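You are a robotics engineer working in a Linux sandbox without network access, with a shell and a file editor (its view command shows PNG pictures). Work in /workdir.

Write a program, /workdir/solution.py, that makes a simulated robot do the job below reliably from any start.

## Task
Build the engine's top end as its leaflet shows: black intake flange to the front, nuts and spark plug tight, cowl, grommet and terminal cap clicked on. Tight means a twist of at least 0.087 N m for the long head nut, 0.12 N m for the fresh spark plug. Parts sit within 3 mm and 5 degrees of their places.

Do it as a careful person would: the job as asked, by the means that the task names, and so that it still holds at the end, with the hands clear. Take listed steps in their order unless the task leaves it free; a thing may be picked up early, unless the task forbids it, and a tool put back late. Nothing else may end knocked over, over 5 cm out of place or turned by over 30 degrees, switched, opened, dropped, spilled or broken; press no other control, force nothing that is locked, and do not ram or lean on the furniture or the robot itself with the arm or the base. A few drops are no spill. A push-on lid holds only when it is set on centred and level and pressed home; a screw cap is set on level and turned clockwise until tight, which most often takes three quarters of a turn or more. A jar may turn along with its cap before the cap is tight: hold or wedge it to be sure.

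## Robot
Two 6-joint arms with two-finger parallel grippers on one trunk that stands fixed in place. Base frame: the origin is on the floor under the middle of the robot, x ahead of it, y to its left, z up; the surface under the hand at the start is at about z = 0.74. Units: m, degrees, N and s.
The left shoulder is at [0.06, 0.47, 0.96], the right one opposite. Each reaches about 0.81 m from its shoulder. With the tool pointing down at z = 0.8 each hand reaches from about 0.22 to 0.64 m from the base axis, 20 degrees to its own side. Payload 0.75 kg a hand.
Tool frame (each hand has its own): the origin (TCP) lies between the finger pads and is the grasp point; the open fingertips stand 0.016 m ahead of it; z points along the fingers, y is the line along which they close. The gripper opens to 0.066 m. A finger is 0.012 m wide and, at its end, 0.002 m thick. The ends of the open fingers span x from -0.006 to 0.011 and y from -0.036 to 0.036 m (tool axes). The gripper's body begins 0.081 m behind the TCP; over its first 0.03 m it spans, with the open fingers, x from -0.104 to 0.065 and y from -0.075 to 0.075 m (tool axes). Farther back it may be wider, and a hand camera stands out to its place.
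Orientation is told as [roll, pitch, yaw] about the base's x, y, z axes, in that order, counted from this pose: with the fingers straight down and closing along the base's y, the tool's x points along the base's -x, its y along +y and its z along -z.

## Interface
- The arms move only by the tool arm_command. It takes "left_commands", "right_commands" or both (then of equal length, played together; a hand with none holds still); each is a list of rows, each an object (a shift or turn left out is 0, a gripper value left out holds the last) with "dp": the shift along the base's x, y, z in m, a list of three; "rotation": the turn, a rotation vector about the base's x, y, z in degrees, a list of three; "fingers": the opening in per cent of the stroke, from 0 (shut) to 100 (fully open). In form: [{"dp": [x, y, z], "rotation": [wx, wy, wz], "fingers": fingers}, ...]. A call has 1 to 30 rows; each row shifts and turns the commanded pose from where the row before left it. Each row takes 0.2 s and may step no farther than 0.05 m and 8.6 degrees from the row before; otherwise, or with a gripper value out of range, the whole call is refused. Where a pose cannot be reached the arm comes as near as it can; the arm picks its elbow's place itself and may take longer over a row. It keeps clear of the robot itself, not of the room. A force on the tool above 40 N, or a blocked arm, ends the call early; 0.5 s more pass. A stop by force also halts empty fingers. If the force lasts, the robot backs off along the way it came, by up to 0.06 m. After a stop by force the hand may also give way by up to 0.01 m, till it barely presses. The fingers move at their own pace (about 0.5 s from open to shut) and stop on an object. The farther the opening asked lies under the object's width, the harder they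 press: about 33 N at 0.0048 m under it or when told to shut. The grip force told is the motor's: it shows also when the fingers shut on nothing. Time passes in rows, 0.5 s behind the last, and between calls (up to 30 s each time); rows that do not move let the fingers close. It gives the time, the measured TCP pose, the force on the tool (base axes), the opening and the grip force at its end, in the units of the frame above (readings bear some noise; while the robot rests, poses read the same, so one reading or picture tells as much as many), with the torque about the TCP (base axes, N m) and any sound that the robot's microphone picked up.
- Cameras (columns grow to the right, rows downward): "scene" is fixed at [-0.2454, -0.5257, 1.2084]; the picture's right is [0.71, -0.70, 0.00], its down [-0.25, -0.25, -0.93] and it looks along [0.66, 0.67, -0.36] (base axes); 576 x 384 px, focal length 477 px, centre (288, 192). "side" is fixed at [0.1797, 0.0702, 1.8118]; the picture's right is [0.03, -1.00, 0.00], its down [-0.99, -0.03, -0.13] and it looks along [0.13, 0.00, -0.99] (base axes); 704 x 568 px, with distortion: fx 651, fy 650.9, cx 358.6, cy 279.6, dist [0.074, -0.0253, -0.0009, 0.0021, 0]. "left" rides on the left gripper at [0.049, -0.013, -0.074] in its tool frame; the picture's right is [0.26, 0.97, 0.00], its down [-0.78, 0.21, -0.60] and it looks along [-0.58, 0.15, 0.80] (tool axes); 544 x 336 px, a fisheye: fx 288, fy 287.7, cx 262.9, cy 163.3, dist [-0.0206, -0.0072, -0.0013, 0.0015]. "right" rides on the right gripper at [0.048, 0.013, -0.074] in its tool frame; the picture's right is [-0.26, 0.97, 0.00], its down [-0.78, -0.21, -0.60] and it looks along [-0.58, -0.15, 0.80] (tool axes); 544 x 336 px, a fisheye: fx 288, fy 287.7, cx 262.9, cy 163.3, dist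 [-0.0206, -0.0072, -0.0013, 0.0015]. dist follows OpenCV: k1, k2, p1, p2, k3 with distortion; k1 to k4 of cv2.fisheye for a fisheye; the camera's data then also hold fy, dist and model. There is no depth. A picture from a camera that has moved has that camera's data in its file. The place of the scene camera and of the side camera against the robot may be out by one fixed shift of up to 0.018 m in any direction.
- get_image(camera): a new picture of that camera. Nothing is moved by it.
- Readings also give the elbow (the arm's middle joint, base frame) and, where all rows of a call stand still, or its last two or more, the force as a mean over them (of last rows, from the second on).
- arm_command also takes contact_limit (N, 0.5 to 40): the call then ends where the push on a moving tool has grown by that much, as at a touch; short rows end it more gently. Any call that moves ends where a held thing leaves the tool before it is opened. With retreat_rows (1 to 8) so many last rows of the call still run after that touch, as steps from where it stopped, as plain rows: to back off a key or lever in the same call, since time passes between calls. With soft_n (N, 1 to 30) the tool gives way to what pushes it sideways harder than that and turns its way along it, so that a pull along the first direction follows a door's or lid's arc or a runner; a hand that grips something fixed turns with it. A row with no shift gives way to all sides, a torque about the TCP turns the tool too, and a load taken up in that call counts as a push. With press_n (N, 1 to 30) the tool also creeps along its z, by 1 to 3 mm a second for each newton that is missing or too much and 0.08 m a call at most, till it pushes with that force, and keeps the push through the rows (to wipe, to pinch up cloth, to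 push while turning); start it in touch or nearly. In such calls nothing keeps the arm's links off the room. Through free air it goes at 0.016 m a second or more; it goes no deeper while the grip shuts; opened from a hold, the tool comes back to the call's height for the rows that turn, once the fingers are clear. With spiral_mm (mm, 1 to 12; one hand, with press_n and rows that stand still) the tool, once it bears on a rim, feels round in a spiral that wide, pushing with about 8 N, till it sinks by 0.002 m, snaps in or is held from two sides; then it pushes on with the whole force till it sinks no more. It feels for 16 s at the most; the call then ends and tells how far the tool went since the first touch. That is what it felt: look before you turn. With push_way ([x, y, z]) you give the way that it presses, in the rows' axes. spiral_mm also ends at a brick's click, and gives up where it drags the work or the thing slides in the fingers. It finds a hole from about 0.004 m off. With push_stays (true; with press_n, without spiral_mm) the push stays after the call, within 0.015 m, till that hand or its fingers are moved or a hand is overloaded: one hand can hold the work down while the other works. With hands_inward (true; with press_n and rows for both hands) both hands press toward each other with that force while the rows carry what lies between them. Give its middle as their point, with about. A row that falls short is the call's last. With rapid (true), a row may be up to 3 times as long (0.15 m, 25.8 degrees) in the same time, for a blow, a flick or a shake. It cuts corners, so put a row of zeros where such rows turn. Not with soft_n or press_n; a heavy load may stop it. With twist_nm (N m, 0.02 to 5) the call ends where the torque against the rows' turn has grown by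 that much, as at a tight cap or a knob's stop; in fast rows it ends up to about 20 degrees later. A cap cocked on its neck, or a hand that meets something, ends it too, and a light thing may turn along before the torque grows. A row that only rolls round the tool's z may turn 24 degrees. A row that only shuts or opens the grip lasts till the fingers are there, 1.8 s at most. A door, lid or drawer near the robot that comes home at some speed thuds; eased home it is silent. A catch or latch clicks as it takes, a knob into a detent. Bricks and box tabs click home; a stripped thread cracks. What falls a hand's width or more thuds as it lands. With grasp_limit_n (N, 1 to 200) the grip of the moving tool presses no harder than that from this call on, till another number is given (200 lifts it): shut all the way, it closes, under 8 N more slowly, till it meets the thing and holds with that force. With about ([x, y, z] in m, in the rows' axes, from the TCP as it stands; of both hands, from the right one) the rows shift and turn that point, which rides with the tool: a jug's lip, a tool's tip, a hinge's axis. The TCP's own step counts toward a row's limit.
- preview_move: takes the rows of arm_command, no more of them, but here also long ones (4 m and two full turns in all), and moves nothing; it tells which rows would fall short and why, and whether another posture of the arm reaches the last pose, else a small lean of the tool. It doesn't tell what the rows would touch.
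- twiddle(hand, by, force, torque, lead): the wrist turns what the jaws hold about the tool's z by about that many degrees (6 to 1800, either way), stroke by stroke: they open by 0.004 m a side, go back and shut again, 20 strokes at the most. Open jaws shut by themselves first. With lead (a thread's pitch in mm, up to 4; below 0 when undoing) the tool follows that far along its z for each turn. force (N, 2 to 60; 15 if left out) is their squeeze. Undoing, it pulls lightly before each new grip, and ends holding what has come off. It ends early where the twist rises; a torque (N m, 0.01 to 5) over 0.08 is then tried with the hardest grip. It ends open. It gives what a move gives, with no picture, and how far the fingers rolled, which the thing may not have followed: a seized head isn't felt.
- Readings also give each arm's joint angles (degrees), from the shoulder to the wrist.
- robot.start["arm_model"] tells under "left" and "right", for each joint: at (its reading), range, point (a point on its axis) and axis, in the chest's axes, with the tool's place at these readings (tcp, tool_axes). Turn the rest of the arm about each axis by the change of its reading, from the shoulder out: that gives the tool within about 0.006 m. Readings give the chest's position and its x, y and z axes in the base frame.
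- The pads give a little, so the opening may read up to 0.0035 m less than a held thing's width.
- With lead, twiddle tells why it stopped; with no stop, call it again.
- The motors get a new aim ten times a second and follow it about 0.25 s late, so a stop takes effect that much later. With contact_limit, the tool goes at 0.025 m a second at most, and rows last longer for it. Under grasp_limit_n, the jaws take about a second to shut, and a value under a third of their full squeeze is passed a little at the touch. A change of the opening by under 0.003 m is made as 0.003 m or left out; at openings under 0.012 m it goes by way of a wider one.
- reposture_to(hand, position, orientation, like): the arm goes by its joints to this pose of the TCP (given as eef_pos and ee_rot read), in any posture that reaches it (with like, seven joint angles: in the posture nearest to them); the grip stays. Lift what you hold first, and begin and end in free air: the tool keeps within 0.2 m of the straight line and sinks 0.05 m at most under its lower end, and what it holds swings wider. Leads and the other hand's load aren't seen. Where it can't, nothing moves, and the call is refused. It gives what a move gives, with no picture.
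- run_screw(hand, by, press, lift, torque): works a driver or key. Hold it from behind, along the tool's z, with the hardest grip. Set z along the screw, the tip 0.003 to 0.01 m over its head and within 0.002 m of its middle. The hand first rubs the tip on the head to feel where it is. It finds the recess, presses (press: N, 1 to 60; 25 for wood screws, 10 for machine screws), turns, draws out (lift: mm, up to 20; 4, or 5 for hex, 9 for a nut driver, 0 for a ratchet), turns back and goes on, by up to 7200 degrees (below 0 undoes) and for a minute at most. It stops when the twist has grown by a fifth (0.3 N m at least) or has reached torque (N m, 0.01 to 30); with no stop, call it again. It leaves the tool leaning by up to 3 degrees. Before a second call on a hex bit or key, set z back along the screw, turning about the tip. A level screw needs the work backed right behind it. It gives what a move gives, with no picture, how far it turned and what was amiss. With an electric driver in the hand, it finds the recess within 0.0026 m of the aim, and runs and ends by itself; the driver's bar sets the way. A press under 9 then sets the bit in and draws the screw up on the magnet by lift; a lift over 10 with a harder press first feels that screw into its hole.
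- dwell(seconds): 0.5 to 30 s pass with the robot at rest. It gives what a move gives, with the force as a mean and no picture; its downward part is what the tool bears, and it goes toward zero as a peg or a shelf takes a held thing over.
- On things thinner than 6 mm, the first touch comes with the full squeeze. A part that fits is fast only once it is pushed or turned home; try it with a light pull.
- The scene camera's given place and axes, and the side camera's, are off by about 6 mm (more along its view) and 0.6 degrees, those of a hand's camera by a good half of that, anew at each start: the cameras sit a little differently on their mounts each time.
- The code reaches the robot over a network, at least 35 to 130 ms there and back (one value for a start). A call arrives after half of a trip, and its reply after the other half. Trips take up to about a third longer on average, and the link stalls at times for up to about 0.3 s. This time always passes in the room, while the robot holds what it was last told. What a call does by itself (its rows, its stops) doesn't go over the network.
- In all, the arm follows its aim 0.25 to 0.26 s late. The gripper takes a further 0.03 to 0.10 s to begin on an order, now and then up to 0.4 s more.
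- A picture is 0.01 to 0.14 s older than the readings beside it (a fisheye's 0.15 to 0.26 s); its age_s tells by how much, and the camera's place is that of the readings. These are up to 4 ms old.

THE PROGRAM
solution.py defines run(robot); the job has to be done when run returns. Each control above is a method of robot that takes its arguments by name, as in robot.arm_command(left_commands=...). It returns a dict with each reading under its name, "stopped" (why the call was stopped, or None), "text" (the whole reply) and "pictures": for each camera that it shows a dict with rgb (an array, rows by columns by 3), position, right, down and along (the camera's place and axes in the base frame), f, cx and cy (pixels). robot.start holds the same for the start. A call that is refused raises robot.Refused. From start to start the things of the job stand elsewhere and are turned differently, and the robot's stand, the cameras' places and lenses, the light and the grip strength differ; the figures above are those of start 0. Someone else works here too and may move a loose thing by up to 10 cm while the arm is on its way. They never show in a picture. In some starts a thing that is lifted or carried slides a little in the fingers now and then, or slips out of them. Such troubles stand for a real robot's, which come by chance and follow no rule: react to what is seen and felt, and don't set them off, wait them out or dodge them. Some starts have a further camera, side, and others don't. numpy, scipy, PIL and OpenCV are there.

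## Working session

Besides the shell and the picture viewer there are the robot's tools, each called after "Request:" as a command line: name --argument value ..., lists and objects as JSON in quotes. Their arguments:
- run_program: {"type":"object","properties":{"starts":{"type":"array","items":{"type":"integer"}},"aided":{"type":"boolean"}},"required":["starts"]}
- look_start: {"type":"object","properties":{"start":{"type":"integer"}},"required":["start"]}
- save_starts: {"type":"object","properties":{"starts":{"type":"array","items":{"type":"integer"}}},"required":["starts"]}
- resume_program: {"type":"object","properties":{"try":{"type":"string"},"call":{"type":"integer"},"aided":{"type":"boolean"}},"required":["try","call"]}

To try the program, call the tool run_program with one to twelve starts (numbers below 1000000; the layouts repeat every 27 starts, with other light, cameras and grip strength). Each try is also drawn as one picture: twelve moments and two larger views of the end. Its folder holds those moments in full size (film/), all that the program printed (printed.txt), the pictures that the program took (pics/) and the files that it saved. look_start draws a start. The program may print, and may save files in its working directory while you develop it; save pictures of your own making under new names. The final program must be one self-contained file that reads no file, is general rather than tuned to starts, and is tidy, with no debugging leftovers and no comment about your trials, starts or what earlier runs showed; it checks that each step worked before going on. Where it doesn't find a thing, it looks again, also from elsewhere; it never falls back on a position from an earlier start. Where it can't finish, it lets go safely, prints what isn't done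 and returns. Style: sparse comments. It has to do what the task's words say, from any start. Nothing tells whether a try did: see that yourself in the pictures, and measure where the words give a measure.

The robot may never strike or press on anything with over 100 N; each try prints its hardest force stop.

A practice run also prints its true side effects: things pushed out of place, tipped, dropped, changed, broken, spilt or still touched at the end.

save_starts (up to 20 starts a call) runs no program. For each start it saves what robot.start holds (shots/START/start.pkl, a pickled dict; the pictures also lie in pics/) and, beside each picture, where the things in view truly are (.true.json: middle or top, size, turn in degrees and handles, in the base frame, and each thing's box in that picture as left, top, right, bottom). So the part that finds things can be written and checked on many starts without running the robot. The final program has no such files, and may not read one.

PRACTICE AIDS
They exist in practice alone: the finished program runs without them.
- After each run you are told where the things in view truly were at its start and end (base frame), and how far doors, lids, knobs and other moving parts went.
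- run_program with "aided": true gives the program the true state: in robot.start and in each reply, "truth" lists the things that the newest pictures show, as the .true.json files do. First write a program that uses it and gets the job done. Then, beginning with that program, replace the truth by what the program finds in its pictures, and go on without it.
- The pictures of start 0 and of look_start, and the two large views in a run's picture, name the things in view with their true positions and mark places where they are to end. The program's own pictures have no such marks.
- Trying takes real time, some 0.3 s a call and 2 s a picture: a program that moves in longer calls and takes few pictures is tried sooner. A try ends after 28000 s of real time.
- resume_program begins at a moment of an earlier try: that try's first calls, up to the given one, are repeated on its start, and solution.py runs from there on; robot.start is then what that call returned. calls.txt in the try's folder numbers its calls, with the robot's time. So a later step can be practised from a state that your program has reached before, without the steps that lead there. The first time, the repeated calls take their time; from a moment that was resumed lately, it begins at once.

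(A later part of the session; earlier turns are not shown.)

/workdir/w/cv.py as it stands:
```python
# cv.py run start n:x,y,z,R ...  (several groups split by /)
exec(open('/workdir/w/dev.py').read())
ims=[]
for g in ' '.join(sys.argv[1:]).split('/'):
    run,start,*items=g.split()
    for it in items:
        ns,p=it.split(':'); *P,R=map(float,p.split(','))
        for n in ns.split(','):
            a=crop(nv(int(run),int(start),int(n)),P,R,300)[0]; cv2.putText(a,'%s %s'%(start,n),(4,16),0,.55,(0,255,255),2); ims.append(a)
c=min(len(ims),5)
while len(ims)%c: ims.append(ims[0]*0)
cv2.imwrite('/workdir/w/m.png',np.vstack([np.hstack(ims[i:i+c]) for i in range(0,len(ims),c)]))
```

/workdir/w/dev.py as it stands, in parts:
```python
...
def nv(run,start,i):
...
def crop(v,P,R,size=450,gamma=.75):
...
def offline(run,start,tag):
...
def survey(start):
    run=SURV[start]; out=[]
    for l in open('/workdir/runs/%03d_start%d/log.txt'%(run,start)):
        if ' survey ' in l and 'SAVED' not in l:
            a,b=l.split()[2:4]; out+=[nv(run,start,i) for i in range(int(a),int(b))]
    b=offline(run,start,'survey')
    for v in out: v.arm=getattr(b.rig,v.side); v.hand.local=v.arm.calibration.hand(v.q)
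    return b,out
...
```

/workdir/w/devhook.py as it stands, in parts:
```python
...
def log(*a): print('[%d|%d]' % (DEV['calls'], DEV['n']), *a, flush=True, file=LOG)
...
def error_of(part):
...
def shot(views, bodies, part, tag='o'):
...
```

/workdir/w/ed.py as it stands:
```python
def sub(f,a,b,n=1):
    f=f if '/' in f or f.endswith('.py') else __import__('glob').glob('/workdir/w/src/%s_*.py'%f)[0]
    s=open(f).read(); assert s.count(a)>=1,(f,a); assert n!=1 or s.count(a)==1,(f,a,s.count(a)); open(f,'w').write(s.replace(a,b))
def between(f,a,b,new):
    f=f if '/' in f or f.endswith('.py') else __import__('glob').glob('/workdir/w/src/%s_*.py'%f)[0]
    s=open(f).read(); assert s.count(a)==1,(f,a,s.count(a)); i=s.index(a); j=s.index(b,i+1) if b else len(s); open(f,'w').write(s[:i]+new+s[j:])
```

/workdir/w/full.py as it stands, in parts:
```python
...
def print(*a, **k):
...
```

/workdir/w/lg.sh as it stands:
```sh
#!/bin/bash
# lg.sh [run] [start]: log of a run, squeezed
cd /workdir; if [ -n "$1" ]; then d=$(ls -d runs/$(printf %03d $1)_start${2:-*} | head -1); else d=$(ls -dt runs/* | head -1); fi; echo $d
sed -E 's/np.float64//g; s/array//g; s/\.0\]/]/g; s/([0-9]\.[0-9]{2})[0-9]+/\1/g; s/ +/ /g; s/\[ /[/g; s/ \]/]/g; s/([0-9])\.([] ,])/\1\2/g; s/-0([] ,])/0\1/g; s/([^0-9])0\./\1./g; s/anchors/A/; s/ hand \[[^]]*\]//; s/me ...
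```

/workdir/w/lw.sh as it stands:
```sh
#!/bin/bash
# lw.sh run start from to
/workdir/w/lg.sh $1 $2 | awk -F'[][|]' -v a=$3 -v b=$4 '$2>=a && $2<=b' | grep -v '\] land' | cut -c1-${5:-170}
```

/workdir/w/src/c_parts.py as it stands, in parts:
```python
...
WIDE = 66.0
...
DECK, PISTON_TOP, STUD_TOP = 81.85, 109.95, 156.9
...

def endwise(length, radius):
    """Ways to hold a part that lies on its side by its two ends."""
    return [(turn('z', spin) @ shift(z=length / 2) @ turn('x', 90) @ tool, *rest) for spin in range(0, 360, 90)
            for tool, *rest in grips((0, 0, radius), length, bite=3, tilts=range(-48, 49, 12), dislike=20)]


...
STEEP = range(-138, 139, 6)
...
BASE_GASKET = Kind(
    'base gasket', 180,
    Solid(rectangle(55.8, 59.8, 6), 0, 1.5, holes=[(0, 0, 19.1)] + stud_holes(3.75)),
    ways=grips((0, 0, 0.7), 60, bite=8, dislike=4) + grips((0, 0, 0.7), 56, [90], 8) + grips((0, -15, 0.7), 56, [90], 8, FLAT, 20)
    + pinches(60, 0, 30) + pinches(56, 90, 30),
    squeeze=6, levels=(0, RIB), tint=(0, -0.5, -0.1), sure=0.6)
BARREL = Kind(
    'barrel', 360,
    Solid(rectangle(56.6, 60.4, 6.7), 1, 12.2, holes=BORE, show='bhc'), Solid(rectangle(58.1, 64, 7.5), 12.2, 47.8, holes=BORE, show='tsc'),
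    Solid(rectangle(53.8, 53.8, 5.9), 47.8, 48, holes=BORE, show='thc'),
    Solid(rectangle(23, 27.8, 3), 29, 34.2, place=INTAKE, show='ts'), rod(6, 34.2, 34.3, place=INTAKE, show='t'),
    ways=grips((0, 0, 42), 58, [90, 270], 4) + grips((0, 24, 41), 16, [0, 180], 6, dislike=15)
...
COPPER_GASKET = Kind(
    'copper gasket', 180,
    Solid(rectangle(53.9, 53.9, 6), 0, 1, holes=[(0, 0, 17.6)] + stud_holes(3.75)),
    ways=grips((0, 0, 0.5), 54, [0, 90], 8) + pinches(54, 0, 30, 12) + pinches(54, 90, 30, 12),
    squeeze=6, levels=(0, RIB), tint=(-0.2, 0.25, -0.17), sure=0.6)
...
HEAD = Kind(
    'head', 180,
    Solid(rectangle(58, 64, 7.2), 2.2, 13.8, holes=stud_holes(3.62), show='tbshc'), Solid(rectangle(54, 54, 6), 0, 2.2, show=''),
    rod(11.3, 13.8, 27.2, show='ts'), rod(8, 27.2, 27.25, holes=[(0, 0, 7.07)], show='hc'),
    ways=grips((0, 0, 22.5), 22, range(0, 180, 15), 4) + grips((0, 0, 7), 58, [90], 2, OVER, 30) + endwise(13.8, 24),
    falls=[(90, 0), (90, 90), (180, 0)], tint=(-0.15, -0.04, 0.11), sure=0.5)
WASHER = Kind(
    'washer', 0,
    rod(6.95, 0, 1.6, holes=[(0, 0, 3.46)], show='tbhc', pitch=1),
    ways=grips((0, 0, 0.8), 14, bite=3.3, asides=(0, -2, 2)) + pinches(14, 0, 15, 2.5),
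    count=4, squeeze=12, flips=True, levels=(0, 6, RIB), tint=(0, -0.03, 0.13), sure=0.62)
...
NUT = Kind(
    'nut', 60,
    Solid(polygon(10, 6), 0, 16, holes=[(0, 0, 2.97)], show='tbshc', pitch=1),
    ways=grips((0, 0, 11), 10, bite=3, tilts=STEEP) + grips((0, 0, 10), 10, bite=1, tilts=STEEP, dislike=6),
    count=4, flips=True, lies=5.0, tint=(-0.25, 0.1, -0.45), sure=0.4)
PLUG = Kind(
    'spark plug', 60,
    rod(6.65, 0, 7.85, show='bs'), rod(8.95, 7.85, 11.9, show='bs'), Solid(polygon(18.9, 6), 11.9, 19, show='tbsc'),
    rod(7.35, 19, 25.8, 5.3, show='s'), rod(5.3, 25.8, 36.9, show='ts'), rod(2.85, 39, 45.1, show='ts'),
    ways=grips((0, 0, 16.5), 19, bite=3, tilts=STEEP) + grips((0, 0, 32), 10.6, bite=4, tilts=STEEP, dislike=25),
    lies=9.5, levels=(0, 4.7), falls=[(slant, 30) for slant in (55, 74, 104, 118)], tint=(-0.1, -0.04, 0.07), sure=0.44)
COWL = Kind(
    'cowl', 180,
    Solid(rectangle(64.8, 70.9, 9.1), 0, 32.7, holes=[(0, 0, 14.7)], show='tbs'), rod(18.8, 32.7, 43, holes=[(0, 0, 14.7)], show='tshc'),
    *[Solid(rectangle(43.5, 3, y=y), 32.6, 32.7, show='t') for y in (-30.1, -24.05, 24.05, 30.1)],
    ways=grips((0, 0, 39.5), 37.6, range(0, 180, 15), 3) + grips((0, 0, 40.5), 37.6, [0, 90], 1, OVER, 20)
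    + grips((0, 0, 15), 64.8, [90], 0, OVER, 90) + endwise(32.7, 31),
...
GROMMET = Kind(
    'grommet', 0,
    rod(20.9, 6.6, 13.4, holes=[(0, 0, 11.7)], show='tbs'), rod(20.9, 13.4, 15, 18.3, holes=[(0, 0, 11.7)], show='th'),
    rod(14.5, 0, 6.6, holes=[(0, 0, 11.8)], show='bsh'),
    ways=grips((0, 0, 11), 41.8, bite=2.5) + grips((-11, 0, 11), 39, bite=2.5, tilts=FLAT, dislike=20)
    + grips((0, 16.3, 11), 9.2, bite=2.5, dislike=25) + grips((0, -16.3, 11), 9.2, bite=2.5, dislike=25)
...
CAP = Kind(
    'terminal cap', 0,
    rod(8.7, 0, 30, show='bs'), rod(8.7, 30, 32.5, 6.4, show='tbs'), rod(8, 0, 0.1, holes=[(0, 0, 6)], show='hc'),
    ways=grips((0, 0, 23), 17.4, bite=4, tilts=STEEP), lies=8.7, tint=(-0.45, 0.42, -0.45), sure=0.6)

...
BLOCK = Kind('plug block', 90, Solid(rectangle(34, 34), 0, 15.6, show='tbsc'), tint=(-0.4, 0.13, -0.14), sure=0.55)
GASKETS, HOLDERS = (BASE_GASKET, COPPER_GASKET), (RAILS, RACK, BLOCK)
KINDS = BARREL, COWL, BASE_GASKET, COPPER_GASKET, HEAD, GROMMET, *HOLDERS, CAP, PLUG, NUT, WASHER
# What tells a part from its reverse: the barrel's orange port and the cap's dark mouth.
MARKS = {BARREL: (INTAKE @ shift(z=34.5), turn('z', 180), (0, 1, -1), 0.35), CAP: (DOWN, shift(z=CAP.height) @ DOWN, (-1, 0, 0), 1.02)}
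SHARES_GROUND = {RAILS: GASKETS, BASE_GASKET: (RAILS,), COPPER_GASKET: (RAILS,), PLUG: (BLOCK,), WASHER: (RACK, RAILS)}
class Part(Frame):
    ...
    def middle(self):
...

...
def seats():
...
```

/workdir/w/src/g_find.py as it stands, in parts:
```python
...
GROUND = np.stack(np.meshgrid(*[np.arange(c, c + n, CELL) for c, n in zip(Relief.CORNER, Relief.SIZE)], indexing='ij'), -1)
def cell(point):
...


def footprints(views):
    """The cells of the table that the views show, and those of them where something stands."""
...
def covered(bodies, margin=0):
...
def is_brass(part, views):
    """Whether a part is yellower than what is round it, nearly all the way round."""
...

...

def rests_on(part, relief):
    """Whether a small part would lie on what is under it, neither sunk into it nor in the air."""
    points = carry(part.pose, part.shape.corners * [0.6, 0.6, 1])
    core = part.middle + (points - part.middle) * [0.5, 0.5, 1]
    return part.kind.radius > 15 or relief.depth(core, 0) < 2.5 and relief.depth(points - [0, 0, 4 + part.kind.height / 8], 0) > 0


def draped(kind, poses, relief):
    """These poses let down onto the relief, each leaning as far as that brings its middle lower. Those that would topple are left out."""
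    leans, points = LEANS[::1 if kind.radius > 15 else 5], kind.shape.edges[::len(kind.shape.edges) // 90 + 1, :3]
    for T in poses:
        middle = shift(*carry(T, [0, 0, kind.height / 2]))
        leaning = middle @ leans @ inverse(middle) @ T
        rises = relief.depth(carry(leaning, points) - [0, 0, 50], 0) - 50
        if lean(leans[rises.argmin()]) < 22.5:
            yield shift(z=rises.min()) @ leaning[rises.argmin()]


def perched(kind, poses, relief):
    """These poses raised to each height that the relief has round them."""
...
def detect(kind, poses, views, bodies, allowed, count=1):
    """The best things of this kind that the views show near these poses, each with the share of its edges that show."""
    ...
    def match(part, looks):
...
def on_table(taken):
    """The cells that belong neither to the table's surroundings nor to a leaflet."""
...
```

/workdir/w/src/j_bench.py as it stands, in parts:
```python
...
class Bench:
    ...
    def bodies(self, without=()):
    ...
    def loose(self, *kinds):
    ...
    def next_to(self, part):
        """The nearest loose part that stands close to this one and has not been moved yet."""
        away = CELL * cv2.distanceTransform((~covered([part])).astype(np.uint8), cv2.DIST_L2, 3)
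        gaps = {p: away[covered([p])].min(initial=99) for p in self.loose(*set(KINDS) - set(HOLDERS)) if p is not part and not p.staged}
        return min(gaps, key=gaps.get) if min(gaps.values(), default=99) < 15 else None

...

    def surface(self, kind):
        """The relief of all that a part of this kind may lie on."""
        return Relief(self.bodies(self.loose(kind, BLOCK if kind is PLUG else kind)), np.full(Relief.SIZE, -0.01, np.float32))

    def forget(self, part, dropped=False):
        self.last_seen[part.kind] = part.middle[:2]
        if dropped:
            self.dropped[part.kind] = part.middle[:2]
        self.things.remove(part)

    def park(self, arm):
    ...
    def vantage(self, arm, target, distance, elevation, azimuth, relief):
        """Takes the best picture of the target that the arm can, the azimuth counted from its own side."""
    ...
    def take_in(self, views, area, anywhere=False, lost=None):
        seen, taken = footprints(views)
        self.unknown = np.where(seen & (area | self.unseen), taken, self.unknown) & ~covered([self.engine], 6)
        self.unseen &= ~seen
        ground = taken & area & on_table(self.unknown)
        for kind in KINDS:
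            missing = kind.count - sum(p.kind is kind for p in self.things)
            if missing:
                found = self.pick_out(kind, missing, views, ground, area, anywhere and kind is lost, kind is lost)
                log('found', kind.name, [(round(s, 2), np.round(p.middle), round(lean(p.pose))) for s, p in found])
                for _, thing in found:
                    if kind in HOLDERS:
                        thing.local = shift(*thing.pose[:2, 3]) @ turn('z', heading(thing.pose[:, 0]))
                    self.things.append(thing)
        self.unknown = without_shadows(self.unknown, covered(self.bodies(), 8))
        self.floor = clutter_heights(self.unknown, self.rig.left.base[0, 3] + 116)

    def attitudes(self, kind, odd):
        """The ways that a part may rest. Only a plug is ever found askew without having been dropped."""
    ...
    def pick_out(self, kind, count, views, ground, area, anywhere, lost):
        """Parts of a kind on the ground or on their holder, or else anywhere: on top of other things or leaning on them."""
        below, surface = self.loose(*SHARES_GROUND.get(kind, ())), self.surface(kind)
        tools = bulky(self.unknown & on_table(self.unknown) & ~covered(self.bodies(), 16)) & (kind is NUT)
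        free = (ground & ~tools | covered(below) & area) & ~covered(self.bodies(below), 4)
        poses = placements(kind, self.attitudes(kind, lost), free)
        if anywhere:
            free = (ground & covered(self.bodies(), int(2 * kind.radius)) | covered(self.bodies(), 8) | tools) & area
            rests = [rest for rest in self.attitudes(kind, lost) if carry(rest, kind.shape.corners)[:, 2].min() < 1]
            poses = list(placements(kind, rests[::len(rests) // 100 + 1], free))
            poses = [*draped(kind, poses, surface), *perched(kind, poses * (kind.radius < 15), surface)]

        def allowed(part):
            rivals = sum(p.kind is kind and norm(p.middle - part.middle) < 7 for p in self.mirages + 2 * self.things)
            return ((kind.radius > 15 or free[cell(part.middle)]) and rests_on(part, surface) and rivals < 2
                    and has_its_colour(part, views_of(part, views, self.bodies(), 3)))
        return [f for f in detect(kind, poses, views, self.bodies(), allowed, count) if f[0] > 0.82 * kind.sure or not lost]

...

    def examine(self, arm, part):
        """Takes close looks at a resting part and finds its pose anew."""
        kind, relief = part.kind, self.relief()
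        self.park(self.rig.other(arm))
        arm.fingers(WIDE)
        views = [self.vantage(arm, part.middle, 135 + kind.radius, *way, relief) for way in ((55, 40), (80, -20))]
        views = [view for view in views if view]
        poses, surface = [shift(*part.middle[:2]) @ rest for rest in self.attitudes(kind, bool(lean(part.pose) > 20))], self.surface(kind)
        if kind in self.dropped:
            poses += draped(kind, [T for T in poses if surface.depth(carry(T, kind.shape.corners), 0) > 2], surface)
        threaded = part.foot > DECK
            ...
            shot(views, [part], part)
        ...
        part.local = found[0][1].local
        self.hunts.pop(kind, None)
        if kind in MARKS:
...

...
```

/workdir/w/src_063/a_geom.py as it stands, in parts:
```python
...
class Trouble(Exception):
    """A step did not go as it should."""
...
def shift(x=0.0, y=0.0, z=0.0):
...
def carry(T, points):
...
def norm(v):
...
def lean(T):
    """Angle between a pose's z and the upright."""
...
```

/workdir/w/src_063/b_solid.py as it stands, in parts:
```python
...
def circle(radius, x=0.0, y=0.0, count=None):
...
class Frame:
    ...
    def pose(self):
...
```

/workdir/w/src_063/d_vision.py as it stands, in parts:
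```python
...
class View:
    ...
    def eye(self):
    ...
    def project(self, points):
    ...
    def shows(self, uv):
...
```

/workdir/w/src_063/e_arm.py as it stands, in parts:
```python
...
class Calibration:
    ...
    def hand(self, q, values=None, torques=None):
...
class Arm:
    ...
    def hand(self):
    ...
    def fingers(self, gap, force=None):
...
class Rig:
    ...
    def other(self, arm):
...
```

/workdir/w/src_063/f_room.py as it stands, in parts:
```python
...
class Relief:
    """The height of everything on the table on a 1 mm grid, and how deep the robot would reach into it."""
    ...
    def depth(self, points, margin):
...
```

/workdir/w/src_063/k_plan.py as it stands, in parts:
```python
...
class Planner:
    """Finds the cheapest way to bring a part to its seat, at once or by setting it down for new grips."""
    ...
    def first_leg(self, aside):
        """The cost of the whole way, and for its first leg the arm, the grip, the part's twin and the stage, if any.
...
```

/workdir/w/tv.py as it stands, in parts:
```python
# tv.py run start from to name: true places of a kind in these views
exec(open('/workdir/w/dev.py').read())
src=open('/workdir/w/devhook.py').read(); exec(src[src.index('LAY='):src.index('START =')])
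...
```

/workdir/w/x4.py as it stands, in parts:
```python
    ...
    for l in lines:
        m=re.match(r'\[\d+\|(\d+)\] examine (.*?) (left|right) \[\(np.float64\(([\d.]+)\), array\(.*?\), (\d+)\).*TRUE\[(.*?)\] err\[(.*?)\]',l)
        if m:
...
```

View /workdir/w/m.png

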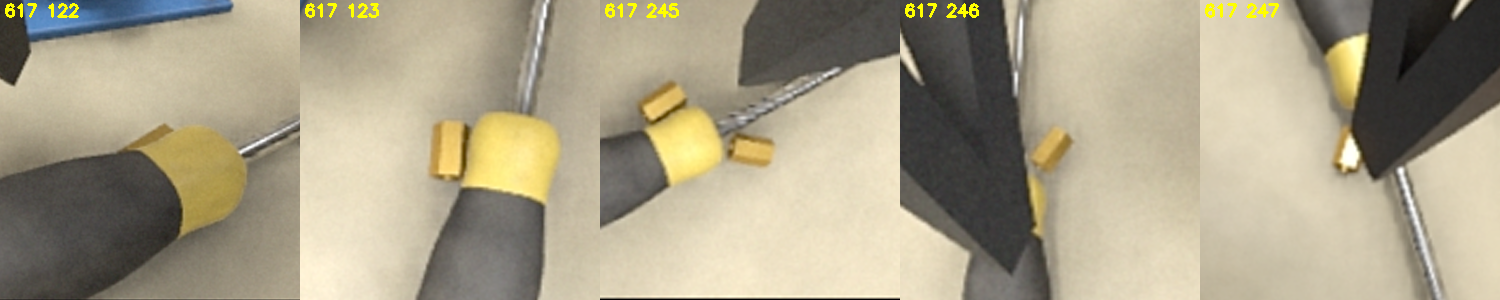

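```bash
cd /workdir; F='DROP|\(\(|examine|TROUBLE|STOP'; w/lw.sh 64 618 1330 2270 130| grep -E "$F" | grep -v TROUBLE; python w/tv.py 64 618 380 420 'head nut'; echo; w/lw.sh 64 619 380 850 130| grep -E "$F|plan" | grep -v TROUBLE; echo; w/lw.sh 64 620 130 600 130| grep -E "$F" | grep -v TROUBLE;
```

```text
[1340|183] examine nut left [((.84), ([-.02, -.28, .38]), 90)] TRUE[-31 -78 5] err[0 -.2 .1] yaw 30 tilt 90
[1358|184] DROP nut [-92 -127 46] 113
[1478|210] found nut [((.61), ([-55, -133, 5]), 89)]
[1489|212] examine nut left [] TRUE[-102 -181 5] err[47 48.1 -.1] yaw 24 tilt 90
[1508|216] found nut [((.7), ([-102, -180, 5]), 90)]
[1519|218] examine nut left [((.85), ([-.1, -.1, .2]), 90)] TRUE[-102 -181 5] err[-.1 .4 .4] yaw -30 tilt 90
[1535|219] DROP nut [-164 -190 91] 81
[1683|252] found nut [((.45), ([-162, -216, 17]), 79), ((.42), ([-199, -232, 24]), 3)]
[1694|254] examine nut left [] TRUE[-199 -231 8] err[-.3 -.8 15.7] yaw -6 tilt 0
[1703|256] examine nut left [] TRUE[-199 -231 8] err[37.4 15.1 9.4] yaw -15 tilt 0
[1838|285] STOPPED the nut cannot be found
[1848|287] examine nut left [((.88), ([-.56, .13, .41]), 0)] TRUE[-199 -231 8] err[-.9 -.4 .5] tilt 0
[1866|288] DROP nut [-139 125 112] 39
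[1888|292] found nut [((.69), ([-137, 119, 5]), 88)]
[1897|294] examine nut left [((.79), ([-.22, .09, -.18]), 90)] TRUE[-137 119 5] err[-.6 .3 -.2] yaw 29 tilt 90
[1916|295] DROP nut [-75 -94 86] 68
[1939|299] found nut [((.58), ([-61, -145, 5]), 89)]
[1950|301] examine nut left [((.79), ([-.07, .05, -.06]), 90)] TRUE[-61 -145 5] err[.1 .3 -.1] yaw 29 tilt 90
[1968|302] DROP nut [-113 -134 49] 69
[2122|335] found nut [((.6), ([-162, -282, 22]), 87), ((.58), ([-162, -242, 20]), 88), ((.43), ([-152, -240, 11]), 90)]
[2133|337] examine nut left [] TRUE[-111 -283 8] err[-50.7 1.3 14.3] yaw -7 tilt 0
[2142|339] examine nut left [((.42), ([-.18, -.64, .38]), 85)] TRUE[-111 -283 8] err[-50.7 40.2 12.8] yaw -10 tilt 0
[2151|341] examine nut left [((.4), ([-8.37, .56, .33]), 87)] TRUE[-111 -283 8] err[-49.3 43.6 2.9] yaw -4 tilt 0
[2268|366] STOPPED the nut cannot be found

[381|66] plan terminal cap right cost 25 direct 25 pick 20 way 33 w 17.4 end 0 tilt 60 
[390|68] examine terminal cap right [((.88), ([.48, .2 , .11]), 91)] TRUE[-78 -234 9] err[-.6 -.5 -.2] tilt 90
[394|69] plan terminal cap right cost 26 direct 26 pick 21 way 33 w 17.4 end 0 tilt 60 
[412|70] DROP terminal cap [-45 -219 58] 92
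[430|73] found terminal cap [((.91), ([-45, -221, 9]), 90)]
[430|73] found spark plug [((.46), ([-26, -146, 14]), 116)]
[430|73] plan spark plug right cost 415 direct 9235 pick 174 way 40 w 19.0 end 1 tilt 102 stage [-92 20 9] lean 90
[439|75] examine spark plug right [] TRUE[-27 -149 24] err[.9 3 -10] yaw 16 tilt 103
[456|79] found spark plug [((.55), ([-25, -144, 13]), 117)]
[456|79] plan spark plug right cost 438 direct 9825 pick 170 way 42 w 19.0 end 1 tilt 114 stage [-118 92 9] lean 90
[465|81] examine spark plug right [] TRUE[-27 -149 24] err[2 5.2 -10.5] yaw 18 tilt 103
[499|89] found spark plug [((.45), ([-82, -95, 13]), 118)]
[499|89] plan spark plug right cost 2827 direct 4986 pick 2478 way 45 w 19.0 end 1 tilt 132 stage [-110 -276 9] lean 90
[508|91] examine spark plug right [] TRUE[-27 -149 24] err[-55.1 54 -10.9] yaw -17 tilt 103
[774|150] STOPPED the spark plug cannot be found
[774|150] plan terminal cap right cost 28 direct 28 pick 22 way 35 w 17.4 end 0 tilt 72 
[785|152] examine terminal cap right [((.82), ([-.27, -.74, .24]), 91)] TRUE[-45 -221 9] err[-.6 -.9 .1] tilt 90
[789|153] plan terminal cap right cost 29 direct 29 pick 22 way 35 w 17.4 end 0 tilt 72 
[805|154] DROP terminal cap [97 -130 58] 58
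[823|157] found terminal cap [((.9), ([93, -33, 9]), 90)]
[823|157] found spark plug [((.49), ([-28, -148, 13]), 74)]
[823|157] plan terminal cap right cost 3410 direct 5301 pick 3366 way 19 w 17.4 end 0 tilt 24 stage [-103 40 0] lean 0
[832|159] examine terminal cap right [((.89), ([.1 , -.18, .07]), 91)] TRUE[93 -33 9] err[-.1 -.4 -.3] tilt 90
[832|159] plan terminal cap right cost 3619 direct 5614 pick 3575 way 19 w 17.4 end 0 tilt 24 stage [-103 40 0] lean 0
[832|159] plan terminal cap right cost 3619 direct 5614 pick 3575 way 19 w 17.4 end 0 tilt 24 stage [-103 40 0] lean 0
[841|161] examine terminal cap right [((.85), ([0 , .09, .03]), 91)] TRUE[93 -33 9] err[-.1 -.4 -.2] tilt 90
[841|161] plan terminal cap right cost 3830 direct 5897 pick 3786 way 19 w 17.4 end 0 tilt 24 stage [-103 40 0] lean 0
[841|161] plan terminal cap right cost 3830 direct 5897 pick 3786 way 19 w 17.4 end 0 tilt 24 stage [-103 40 0] lean 0
[850|163] examine terminal cap right [((.86), ([-.2 , -.12, .07]), 91)] TRUE[93 -33 9] err[-.3 -.5 -.1] tilt 90
[850|163] plan terminal cap right cost 3536 direct 5512 pick 3492 way 19 w 17.4 end 0 tilt 24 stage [-103 40 0] lean 0
[850|163] plan terminal cap right cost 3536 direct 5512 pick 3492 way 19 w 17.4 end 0 tilt 24 stage [-103 40 0] lean 0

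[208|50] found barrel [((.88), ([-12, 109, 24]), 0)]
[208|50] found cowl [((.87), ([-17, -271, 21]), 1)]
[208|50] found base gasket [((.94), ([-135, 270, 15]), 0)]
[208|50] found copper gasket [((.95), ([-135, 180, 15]), 0)]
[208|50] found head [((.87), ([-38, 303, 13]), 1)]
[208|50] found grommet [((.91), ([141, -154, 6]), 1)]
[208|50] found gasket rails [((.63), ([-135, 226, 7]), 0)]
[208|50] found washer rack [((.57), ([-156, -225, 7]), 1)]
[208|50] found plug block [((.62), ([-25, -150, 7]), 2)]
[208|50] found terminal cap [((.83), ([60, -211, 8]), 91)]
[208|50] found spark plug [((.51), ([-25, -150, 28]), 2)]
[208|50] found nut [((.56), ([-194, -284, 8]), 1), ((.49), ([-115, -232, 8]), 2), ((.47), ([-74, -162, 8]), 3), ((.45), ([-46, -97
[208|50] found washer [((.98), ([-155, -291, 16]), 8), ((.94), ([-160, -259, 10]), 17), ((.92), ([-155, -159, 16]), 7), ((.87), ([
[219|52] examine spark plug left [((.71), ([-.53, .05, .09]), 0)] TRUE[-25 -150 27] err[-.7 .2 .6] tilt 0
[238|53] DROP spark plug [-19 -147 83] 5
[254|55] examine terminal cap right [((.81), ([-.47, .14, .32]), 91)] TRUE[60 -211 9] err[-.2 0 -.3] tilt 90
[274|57] DROP terminal cap [61 -192 60] 65
[288|59] examine grommet right [((.88), ([-.97, -.45, .7]), 1)] TRUE[139 -154 7] err[.6 -.4 -.7] tilt 0
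[304|60] DROP grommet [101 -129 39] 16
[326|64] found grommet [((.71), ([74, -178, 7]), 179)]
[326|64] found terminal cap [((.86), ([60, -114, 8]), 91)]
[590|121] STOPPED the spark plug cannot be foundTraceback (most recent call last):
  File "/workdir/w/tv.py", line 6, in <module>
    v=nv(run,start,n)
  File "<string>", line 62, in nv
FileNotFoundError: [Errno 2] No such file or directory: '/workdir/runs/064_start618/v0380.pkl'
```

```bash
cd /workdir; python w/tv.py 64 618 219 366 'head nut'; python w/tv.py 64 618 219 366 'spark';  python w/tv.py 64 620 53 121 'spark'; python w/tv.py 64 619 70 150 'spark'; F='DROP|\(\(|examine|TROUBLE|STOP'; for a in "621 1250 1590" "622 830 1115" "622 1230 1770" "611 430 710" "613 400 690"; do echo == $a; w/lw.sh 64 $a 130 | grep -E "$F" | grep -v TROUBLE; done
```

```text
(-109, -90, 5, 123.0, 90) 299(123) 300(128) 301(150) 255(154) 264(155) 287(157) 266(161)
(-21, 160, -735, 94.0, 90) 292(879) 293(886) 294(890) 310(900) 308(902) 300(906) 299(908)
(-199, -231, 8, -124.0, 0) 287(121) 254(137) 286(140) 285(141) 253(153) 252(155) 255(157)
(-111, -283, 8, -120.0, 0) 301(168) 339(181) 336(182) 335(184) 287(185) 224(190) 227(190)
(-137, 119, 5, 177.0, 90) 293(140) 292(141) 294(145) 291(261) 288(264) 290(270) 289(278)
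(-61, -145, 5, -176.0, 90) 301(125) 299(140) 300(140) 295(208) 298(242) 297(263) 296(285)
(-109, -90, 5, 122.0, 90) 308(168) 336(175) 340(177) 353(178) 338(193) 346(195) 352(201)
(-126, -90, 5, -147.0, 90) 336(170) 340(170) 308(180) 338(187) 353(189) 339(195) 346(202)
(-118, -81, 23, -63.0, 0) 299(108) 300(113) 255(140) 264(140) 301(144) 287(145) 265(146)
(-20, -144, 39, -92.0, 0) 69(121) 56(122) 65(130) 100(130) 102(130) 64(133) 59(134)
(-27, -149, 24, -4.0, 103) 89(124) 79(133) 74(135) 80(135) 73(136) 86(144) 85(145)
== 621 1250 1590
[1250|190] examine grommet left [((.67), ([14.19, 12.11, -13.5]), 0)] TRUE[-55 208 7] err[-.6 .1 -.3] tilt 0
[1266|191] DROP grommet [85 -21 127] 18
[1280|193] examine base gasket left [((.97), ([.23, -.02, -.15]), 12)] TRUE[-139 259 14] err[-.2 -.1 1] yaw -1 tilt 13
[1300|194] DROP base gasket [-140 253 70] 15
[1322|198] found base gasket [((.68), ([-135, 240, 15]), 5)]
[1438|224] found grommet [((.9), ([138, -47, 6]), 1)]
[1584|255] STOPPED the copper gasket cannot be found
== 622 830 1115
[840|132] DROP head [-13 253 58] 20
[960|158] found head [((.83), ([-14, 247, 13]), 1)]
[1113|192] STOPPED the cowl cannot be found
== 622 1230 1770
[1240|209] examine head left [((.79), ([.25, -.04, .26]), 1)] unseen
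[1257|210] DROP head [-6 166 120] 6
[1373|235] found head [((.57), ([6, 89, 29]), 90)]
[1396|240] found barrel [((.72), ([47, 8, 120]), 90)]
[1407|242] examine barrel right [] unseen
[1425|245] found barrel [((.87), ([2, -84, 35]), 90)]
[1434|247] examine barrel right [] unseen
[1447|250] found barrel [((.93), ([76, 54, 32]), 90)]
[1458|252] examine barrel left [] unseen
[1478|256] found barrel [((.8), ([-1, -126, 35]), 90)]
[1487|258] examine barrel right [] unseen
[1504|262] found cowl [((.51), ([-98, -306, 36]), 89)]
[1632|290] STOPPED the barrel cannot be found
[1641|292] examine head left [] unseen
[1752|318] found head [((.57), ([-135, 454, 32]), 89)]
[1763|320] examine head left [] unseen
== 611 430 710
[447|91] DROP washer [-148 -170 48] 21
[709|147] STOPPED the washer cannot be found
== 613 400 690
[684|131] STOPPED the washer cannot be found
```

```bash
cd /workdir; python w/tv.py 64 621 194 255 'copper'; python w/tv.py 64 611 91 147 'washer'; python w/tv.py 64 613 70 131 'washer';  w/lw.sh 64 613 300 400 | grep DROP; w/lw.sh 64 622 600 1260 | grep -E 'DROP|found|set down'| cut -c1-100 | grep -v '\[\]'; python w/cv.py 64 618 299,336:-115,-88,5,40 / 64 619 89,79,74:-27,-149,24,40 / 64 620 69,100,102:-20,-144,30,45 / 64 621 198,199:-92,90,18,70
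```

```text
(-92, 90, 18, 66.0, 39) 203(161) 235(162) 202(174) 234(175) 198(177) 199(203) 204(209)
(-155, -159, 16, -90.0, 0) 134(130) 98(154) 97(163) 133(166) 96(178) 123(209) 95(210)
(-156, -191, 7, -100.0, 0) 134(137) 97(164) 98(165) 96(173) 133(174) 95(197) 122(223)
(-155, -247, 16, -90.0, 0) 134(154) 96(155) 97(156) 95(163) 98(174) 133(185) 100(203)
(-151, -187, 8, 161.0, 168) 134(132) 97(164) 98(164) 133(169) 96(174) 95(198) 122(221)
(-155, -159, 16, -90.0, 0) 81(152) 75(153) 74(163) 73(179) 72(211) 99(218) 100(218)
(-159, -191, 7, -90.0, 0) 74(163) 75(163) 81(163) 73(173) 72(197) 103(224) 102(227)
(-156, -160, 17, 67.0, 0) 75(152) 81(153) 74(162) 73(177) 72(209) 100(217) 99(218)
(-155, -291, 16, -90.0, 0) 72(153) 73(159) 74(169) 75(198) 81(206) 77(212) 102(222)
[303|58] DROP washer [-137 -251 59] 19
[390|68] DROP washer [-160 -167 63] 10
[616|102] DROP barrel [-12 112 73] 11
[644|105] DROP head [11 137 79] 14
[667|109] found cowl [((.86), ([-4, -237, 21]), 0)]
[693|112] DROP cowl [-3 -215 79] 40
[713|115] found barrel [((.81), ([-44, 104, 24]), 0)]
[713|115] found head [((.85), ([26, 84, 14]), 180)]
[742|119] DROP barrel [-39 135 54] 24
[785|123] set down [.1 -.2 -.3 .5 0 .7] F [-4 3 4] miss [.5 0 .7]
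[816|129] found barrel [((.91), ([-50, 102, 24]), 0)]
[816|129] found head [((.81), ([29, 238, 13]), 0)]
[840|132] DROP head [-13 253 58] 20
[960|158] found head [((.83), ([-14, 247, 13]), 1)]
[1113|192] STOPPED the cowl cannot be found
[1143|196] DROP barrel [-22 134 62] 18
[1173|199] DROP head [-24 224 73] 20
[1195|203] found barrel [((.89), ([-39, 130, 24]), 0)]
[1195|203] found head [((.83), ([-20, 241, 13]), 1)]
[1226|207] DROP barrel [-24 118 63] 39
[1257|210] DROP head [-6 166 120] 6
```

View /workdir/w/m.png

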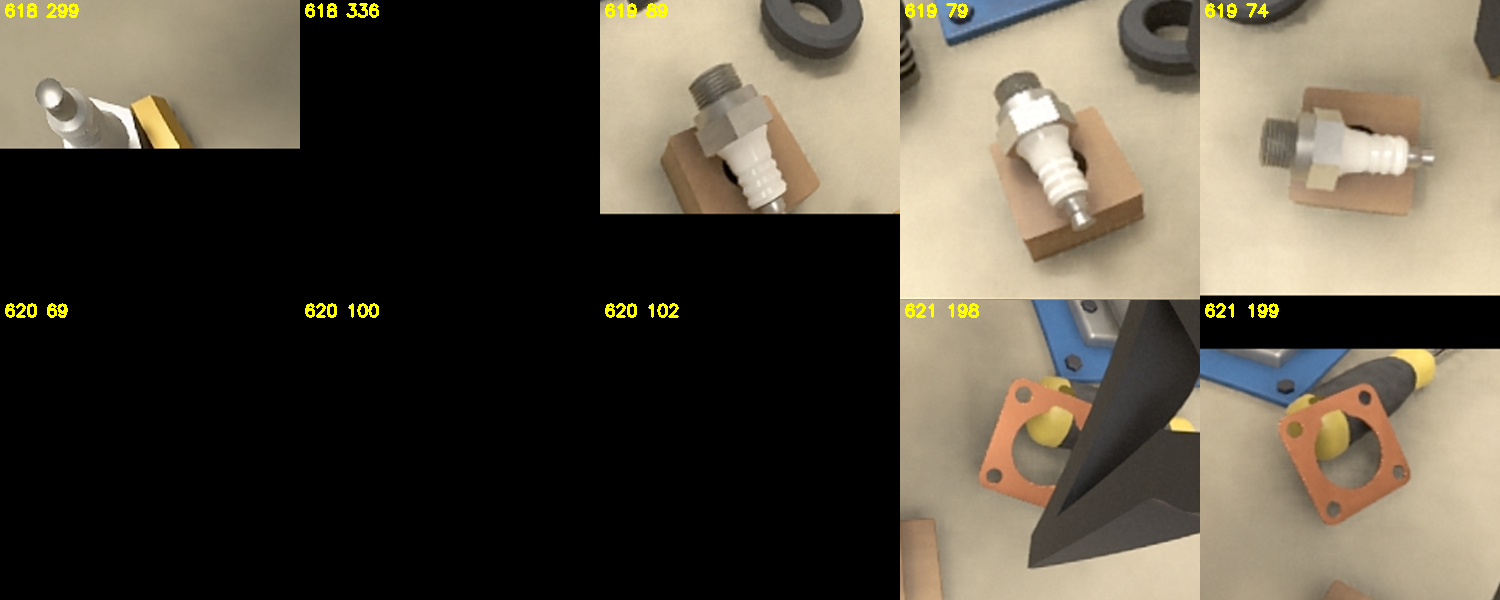

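```bash
cd /workdir; cat > w/cv.py <<'EOF'
# cv.py run start from-to*count:x,y,z,R ...  (several groups split by /)
exec(open('/workdir/w/dev.py').read())
ims=[]
for g in ' '.join(sys.argv[1:]).split('/'):
    run,start,*items=g.split()
    for it in items:
        ns,p=it.split(':'); *P,R=map(float,p.split(',')); P=np.array(P)
        if '-' in ns:
            r,c=ns.split('x'); a,b=map(int,r.split('-')); V=[nv(int(run),int(start),n) for n in range(a,b)]
            V=sorted([v for v in V if v.shows(v.project(P+np.r_[np.eye(3),-np.eye(3)]*R/3)).all()],key=lambda v:norm(v.eye-P))[:int(c)]
        else: V=[nv(int(run),int(start),int(n)) for n in ns.split(',')]
        for v in V:
            a=crop(v,P,R,300)[0]; cv2.putText(a,'%s %s'%(start,v.n),(4,16),0,.55,(0,255,255),2); ims.append(a)
c=min(len(ims),5)
while len(ims)%c: ims.append(ims[0]*0)
cv2.imwrite('/workdir/w/m.png',np.vstack([np.hstack(ims[i:i+c]) for i in range(0,len(ims),c)]))
EOF
python w/cv.py 64 618 219-252x2:-115,-88,5,40 / 64 619 157,158:93,-33,9,70 / 64 622 112-190x2:-3,-215,20,130 235-260x4:-24,118,30,130
```

```text
(no output)
```

View /workdir/w/m.png

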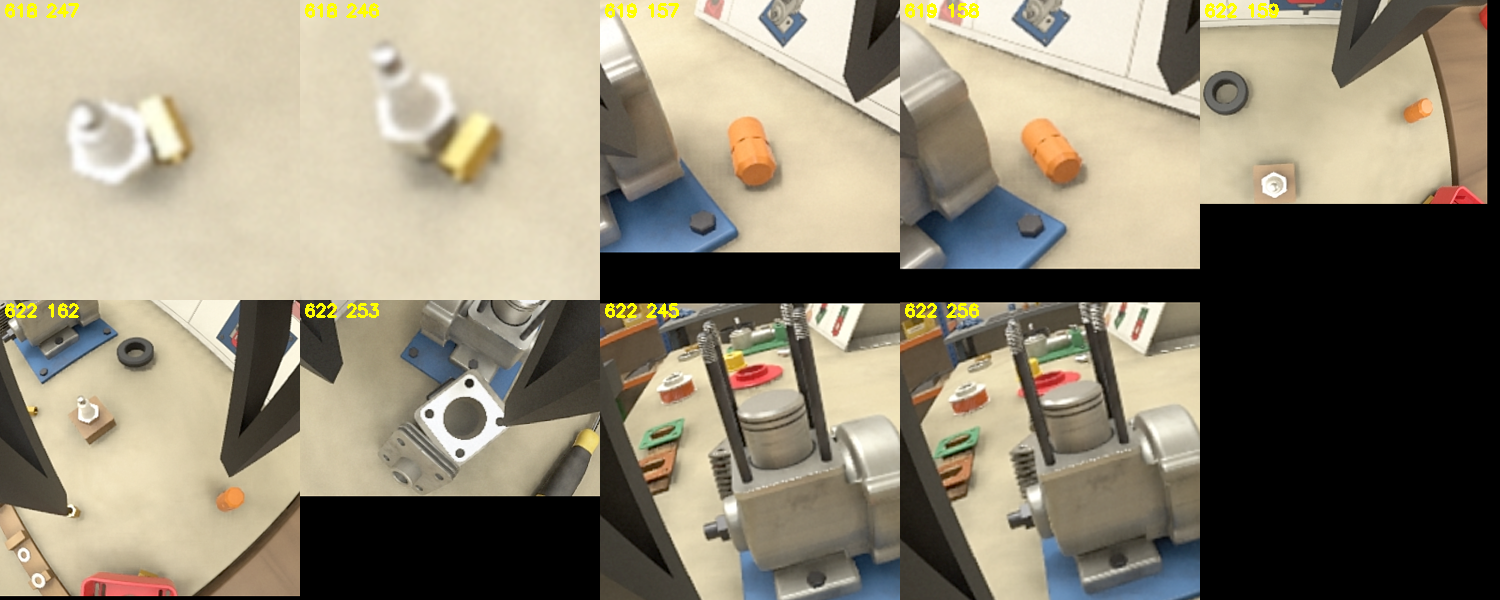

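```bash
cd /workdir; cat > w/rp.py <<'EOF'
exec(open('/workdir/w/dev.py').read())
import re
def searches_of(run,start,a,b):
    L=open('/workdir/runs/%03d_start%d/log.txt'%(run,start)).read().split('\n'); out=[]
    for i,l in enumerate(L):
        m=re.match(r'\[(\d+)\|(\d+)\] search (\d+) \((\d+), (\w+)\) \[(.*?)\]',l)
        if m and a<=int(m[1])<=b:
            e=next(re.match(r'\[\d+\|(\d+)\]',x)[1] for x in L[i+1:] if ' found ' in x)
            out.append((int(m[1]),range(int(m[2]),int(e)),int(m[3]),int(m[4]),m[5]=='True',np.array(m[6].split(),float)))
    return out
def setup(run,start,s,kind):
    call,ns,count,dist,anyw,mid=s; b=offline(run,start,'s%d'%call); V=[nv(run,start,n) for n in ns]
    for v in V: v.arm=getattr(b.rig,v.side); v.hand.local=v.arm.calibration.hand(v.q)
    b.dropped=dict(b.last_seen)
    spots=np.array(b.WHOLE)-np.mean(b.WHOLE,0)+mid if count==18 else mid+circle({3:12,6:65,4:24}[count],count=count)
    return b,V,np.min([norm(GROUND - spot) for spot in spots], 0) < 0.5 * dist
def replay(run,start,a,z,kind,only=lambda s:True):
    for s in searches_of(run,start,a,z):
        if only(s):
            t=time.time(); b,V,area=setup(run,start,s,kind); print(start,s[:1],s[2:],end=' '); b.take_in(V,area,s[4],kind); print('   %.0f s'%(time.time()-t))
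EOF
cat > /tmp/t.py <<'EOF'
exec(open('/workdir/w/rp.py').read())
S=searches_of(64,618,1535,1690); print([(s[0],s[2:]) for s in S])
s=[s for s in S if s[4]][0]; b,V,area=setup(64,618,s,NUT); P=np.array([-109,-90,5.])
print(area[cell(P)],[(p.kind.name,p.middle.round()) for p in b.things if norm(p.middle-P)<60])
s=[s for s in S if s[2]==18][0]; b,V,area=setup(64,618,s,NUT)
seen,taken=footprints(V); i,j=cell(P); u=b.unknown
for r in range(i-12,i+8): print(''.join('#' if covered(b.bodies(),4)[r,c] else 'o' if taken[r,c] else '.' for c in range(j-12,j+16)))
f=detect(NUT,[shift(*P[:2])@r for r in NUT.rests],V,b.bodies(),lambda p:True); print(f and (f[0][0],f[0][1].middle,rests_on(f[0][1],b.surface(NUT))))
S=searches_of(64,618,1968,2130); print([(s[0],s[2:]) for s in S])
s=[s for s in S if s[4]][0]; b,V,area=setup(64,618,s,NUT)
for P in (-109,-90,5),(-126,-90,5):
  f=detect(NUT,[shift(*P[:2])@r for r in NUT.rests],V,b.bodies(),lambda p:True); print(area[cell(np.array(P))],f and (f[0][0],f[0][1].middle,rests_on(f[0][1],b.surface(NUT))))
EOF
python /tmp/t.py
```

```text
[(1558, (3, 170, False, array([  13., -279.]))), (1571, (3, 170, False, array([   8., -318.]))), (1584, (18, 280, False, array([-20.,   5.]))), (1658, (6, 230, True, array([-157., -181.])))]
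True [('spark plug', array([-119.,  -86.,   23.]))]
............######..........
..........##########........
.........############o......
........##############oo....
........##############oo....
.......o##############ooo...
.......o##############oooo..
.......o##############oooo..
.......o##############ooooo.
......oo##############ooooo.
......oo##############ooooo.
......ooo############ooooo..
.......ooo##########oooo....
........oooo######oooo......
........ooooo###oo..........
.........oooooooo...........
...........ooooo............
............................
............................
............................
(np.float64(0.5602836879432624), array([-109.31,  -90.08,    4.95]), np.False_)
[(1992, (3, 170, False, array([89., 19.]))), (2010, (3, 170, False, array([63., 78.]))), (2025, (18, 280, False, array([-20.,   5.]))), (2097, (6, 230, True, array([-108., -130.])))]
True (np.float64(0.6243654822335025), array([-109.22,  -89.88,    5.34]), np.False_)
True []
```

```bash
cd /workdir/w; cat > e2.py <<'EOF'
from ed import *
sub('c','bite=1, tilts=STEEP, dislike=6),','bite=1, tilts=STEEP, dislike=6) + endwise(16, 0, [0]),')
sub('c','bite=4, tilts=STEEP, dislike=25),','bite=4, tilts=STEEP, dislike=25) + endwise(45.1, 0, [0]),')
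sub('c','17.4, bite=4, tilts=STEEP), lies','17.4, bite=4, tilts=STEEP) + endwise(32.5, 0, [0]), lies')
sub('c','def endwise(length, radius):','def endwise(length, radius, spins=range(0, 360, 90)):')
sub('c','*rest) for spin in range(0, 360, 90)','*rest) for spin in spins')
sub('c','''KINDS = BARREL, COWL, BASE_GASKET, COPPER_GASKET, HEAD, GROMMET, *HOLDERS, CAP, PLUG, NUT, WASHER
''','''KINDS = BARREL, COWL, BASE_GASKET, COPPER_GASKET, HEAD, GROMMET, *HOLDERS, CAP, PLUG, NUT, WASHER
PARTS = [kind for kind in KINDS if kind not in HOLDERS]
''')
sub('j','self.loose(*set(KINDS) - set(HOLDERS))','self.loose(*PARTS)')
between('j','    def surface(self, kind):','    def forget(','''    def surfaces(self, kind):
        """The relief of all that a part of this kind may lie on, and the same without what it may stand in or have pushed aside."""
        floor = np.full(Relief.SIZE, -0.01, np.float32)
        return [Relief(self.bodies(self.loose(*kinds)), floor) for kinds in ([kind], PARTS + [BLOCK] * (kind is PLUG))]

''')
sub('j','below, surface = self.loose(*SHARES_GROUND.get(kind, ())), self.surface(kind)','below, surfaces = self.loose(*SHARES_GROUND.get(kind, ())), self.surfaces(kind)')
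sub('j','[*draped(kind, poses, surface), *perched(kind, poses * (kind.radius < 15), surface)]','[*draped(kind, poses, surfaces[0]), *perched(kind, poses * (kind.radius < 15), surfaces[0])]')
sub('j','rests_on(part, surface) and','rests_on(part, surfaces) and')
sub('j','''        ground = taken & area & on_table(self.unknown)
''','''        ground = taken & area & on_table(self.unknown)
        for part in [p for p in self.loose(*PARTS) if anywhere and area[cell(p.middle)]]:
            for _, moved in detect(part.kind, [part.pose], views, self.bodies([part]), lambda p: True):
                part.local = moved.local
''')
between('j','    def examine(self, arm, part):','        self.hunts.pop(kind, None)','''    def recognise(self, part, views):
        """The pose that close views show a resting part in, or None."""
        kind, surfaces, threaded = part.kind, self.surfaces(part.kind), part.foot > DECK
        poses = [shift(*part.middle[:2]) @ rest for rest in self.attitudes(kind, bool(lean(part.pose) > 20))]
        if kind in self.dropped:
            poses += draped(kind, [T for T in poses if surfaces[0].depth(carry(T, kind.shape.corners), 0) > 2], surfaces[0])
        for support, found in detect(kind, [part.pose] + poses, views, self.bodies([part]),
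                                     lambda p: threaded and norm(p.middle - part.middle) < 2.5 or rests_on(p, surfaces)):
            log('examine', kind.name, views[0].arm.side, [(round(support, 2), found.middle - part.middle, round(lean(found.pose)))], error_of(found))
            if kind is not NUT or support > 0.56 or is_brass(found, views):  # the driver's handle is much like a nut
                return found.local
        return None

    def examine(self, arm, part):
        """Takes close looks at a resting part and finds its pose anew. What hides it from a slanting look may not from a steep one."""
        kind, relief, views = part.kind, self.relief(), []
        self.park(self.rig.other(arm))
        arm.fingers(WIDE)
        for ways in [(55, 40), (80, -20)], [(90, 25)]:
            views = views[-1:] + [view for way in ways if (view := self.vantage(arm, part.middle, 135 + kind.radius, *way, relief))]
            if (pose := self.recognise(part, views)) is not None:
                break
            log('examine', kind.name, 'nothing', error_of(part))
        else:
            shot(views, [part], part)
            self.forget(part)
            self.mirages.append(part)
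            raise Trouble(f'the {kind.name} is no longer where it was')
        part.local = pose
''')
between('g','def rests_on(','def draped(','''def rests_on(part, reliefs):
    """Whether a small part would lie on one of these reliefs, neither sunk into it nor in the air."""
    points = carry(part.pose, part.shape.corners * [0.6, 0.6, 1])
    core, lowered = part.middle + (points - part.middle) * [0.5, 0.5, 1], points - [0, 0, 4 + part.kind.height / 8]
    return part.kind.radius > 15 or any(relief.depth(core, 0) < 2.5 and relief.depth(lowered, 0) > 0 for relief in reliefs)


''')
EOF
python e2.py; cd ..; cat > /tmp/t.py <<'EOF'
exec(open('/workdir/w/rp.py').read())
def plan(run,start,tag,i,near):
    b=offline(run,start,tag); seat=b.seats[i]; p=min(b.loose(seat.kind),key=lambda p:norm(p.middle[:2]-near)); Planner(b,p,seat).first_leg(False); return b,p
print(sorted(os.path.basename(f) for f in glob.glob('runs/064_start619/c8*.state')))
b,p=plan(64,619,'c832',15,(93,-33)); print(p.pose[:3,2]); print(b.floor[400+np.arange(100,220,10),480-33])
plan(64,617,'c1007',8,(-178,-206))
replay(64,618,1535,1690,NUT,lambda s:s[4]); replay(64,618,1968,2130,NUT,lambda s:s[4])
replay(64,619,430,774,PLUG,lambda s:s[4] and s[2]==6); replay(64,620,300,590,PLUG,lambda s:s[4] and s[2]==6)
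EOF
time python /tmp/t.py
```

```text
['c810.state', 'c832.state', 'c841.state', 'c850.state', 'c859.state', 'c868.state', 'c877.state', 'c886.state', 'c895.state']
plan terminal cap right cost 3619 direct 5614 pick 3575 way 19 w 17.4 end 0 tilt 24 stage [-103.   40.    0.] lean 0
[-0.39 -0.92 -0.01]
[ -0.5   -0.5   -0.5   -0.5   -0.5    4.6   29.97  51.93  73.6   96.6  119.6  142.6 ]
plan nut right cost 234 direct 646 pick 33 way 99 w 16 end 1 tilt 90 stage [ -79. -184.    5.] lean 90
618 (1658,) (6, 230, True, array([-157., -181.])) found nut [(np.float64(0.63), array([-109.,  -90.,    5.]), 90), (np.float64(0.48), array([-162., -234.,   11.]), 89)]
   7 s
618 (2097,) (6, 230, True, array([-108., -130.])) found nut [(np.float64(0.68), array([-160., -283.,   11.]), 89), (np.float64(0.63), array([-109.,  -90.,    5.]), 87), (np.float64(0.63), array([-127.,  -90.,    5.]), 88)]
   11 s
619 (621,) (6, 230, True, array([ -28., -118.])) found spark plug [(np.float64(0.68), array([ -27., -149.,   25.]), 103)]
   65 s
620 (444,) (6, 230, True, array([ -17., -141.])) found spark plug [(np.float64(0.54), array([ -20., -144.,   39.]), 1)]
   47 s
real	2m14.473s
user	2m15.113s
sys	0m0.264s
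```

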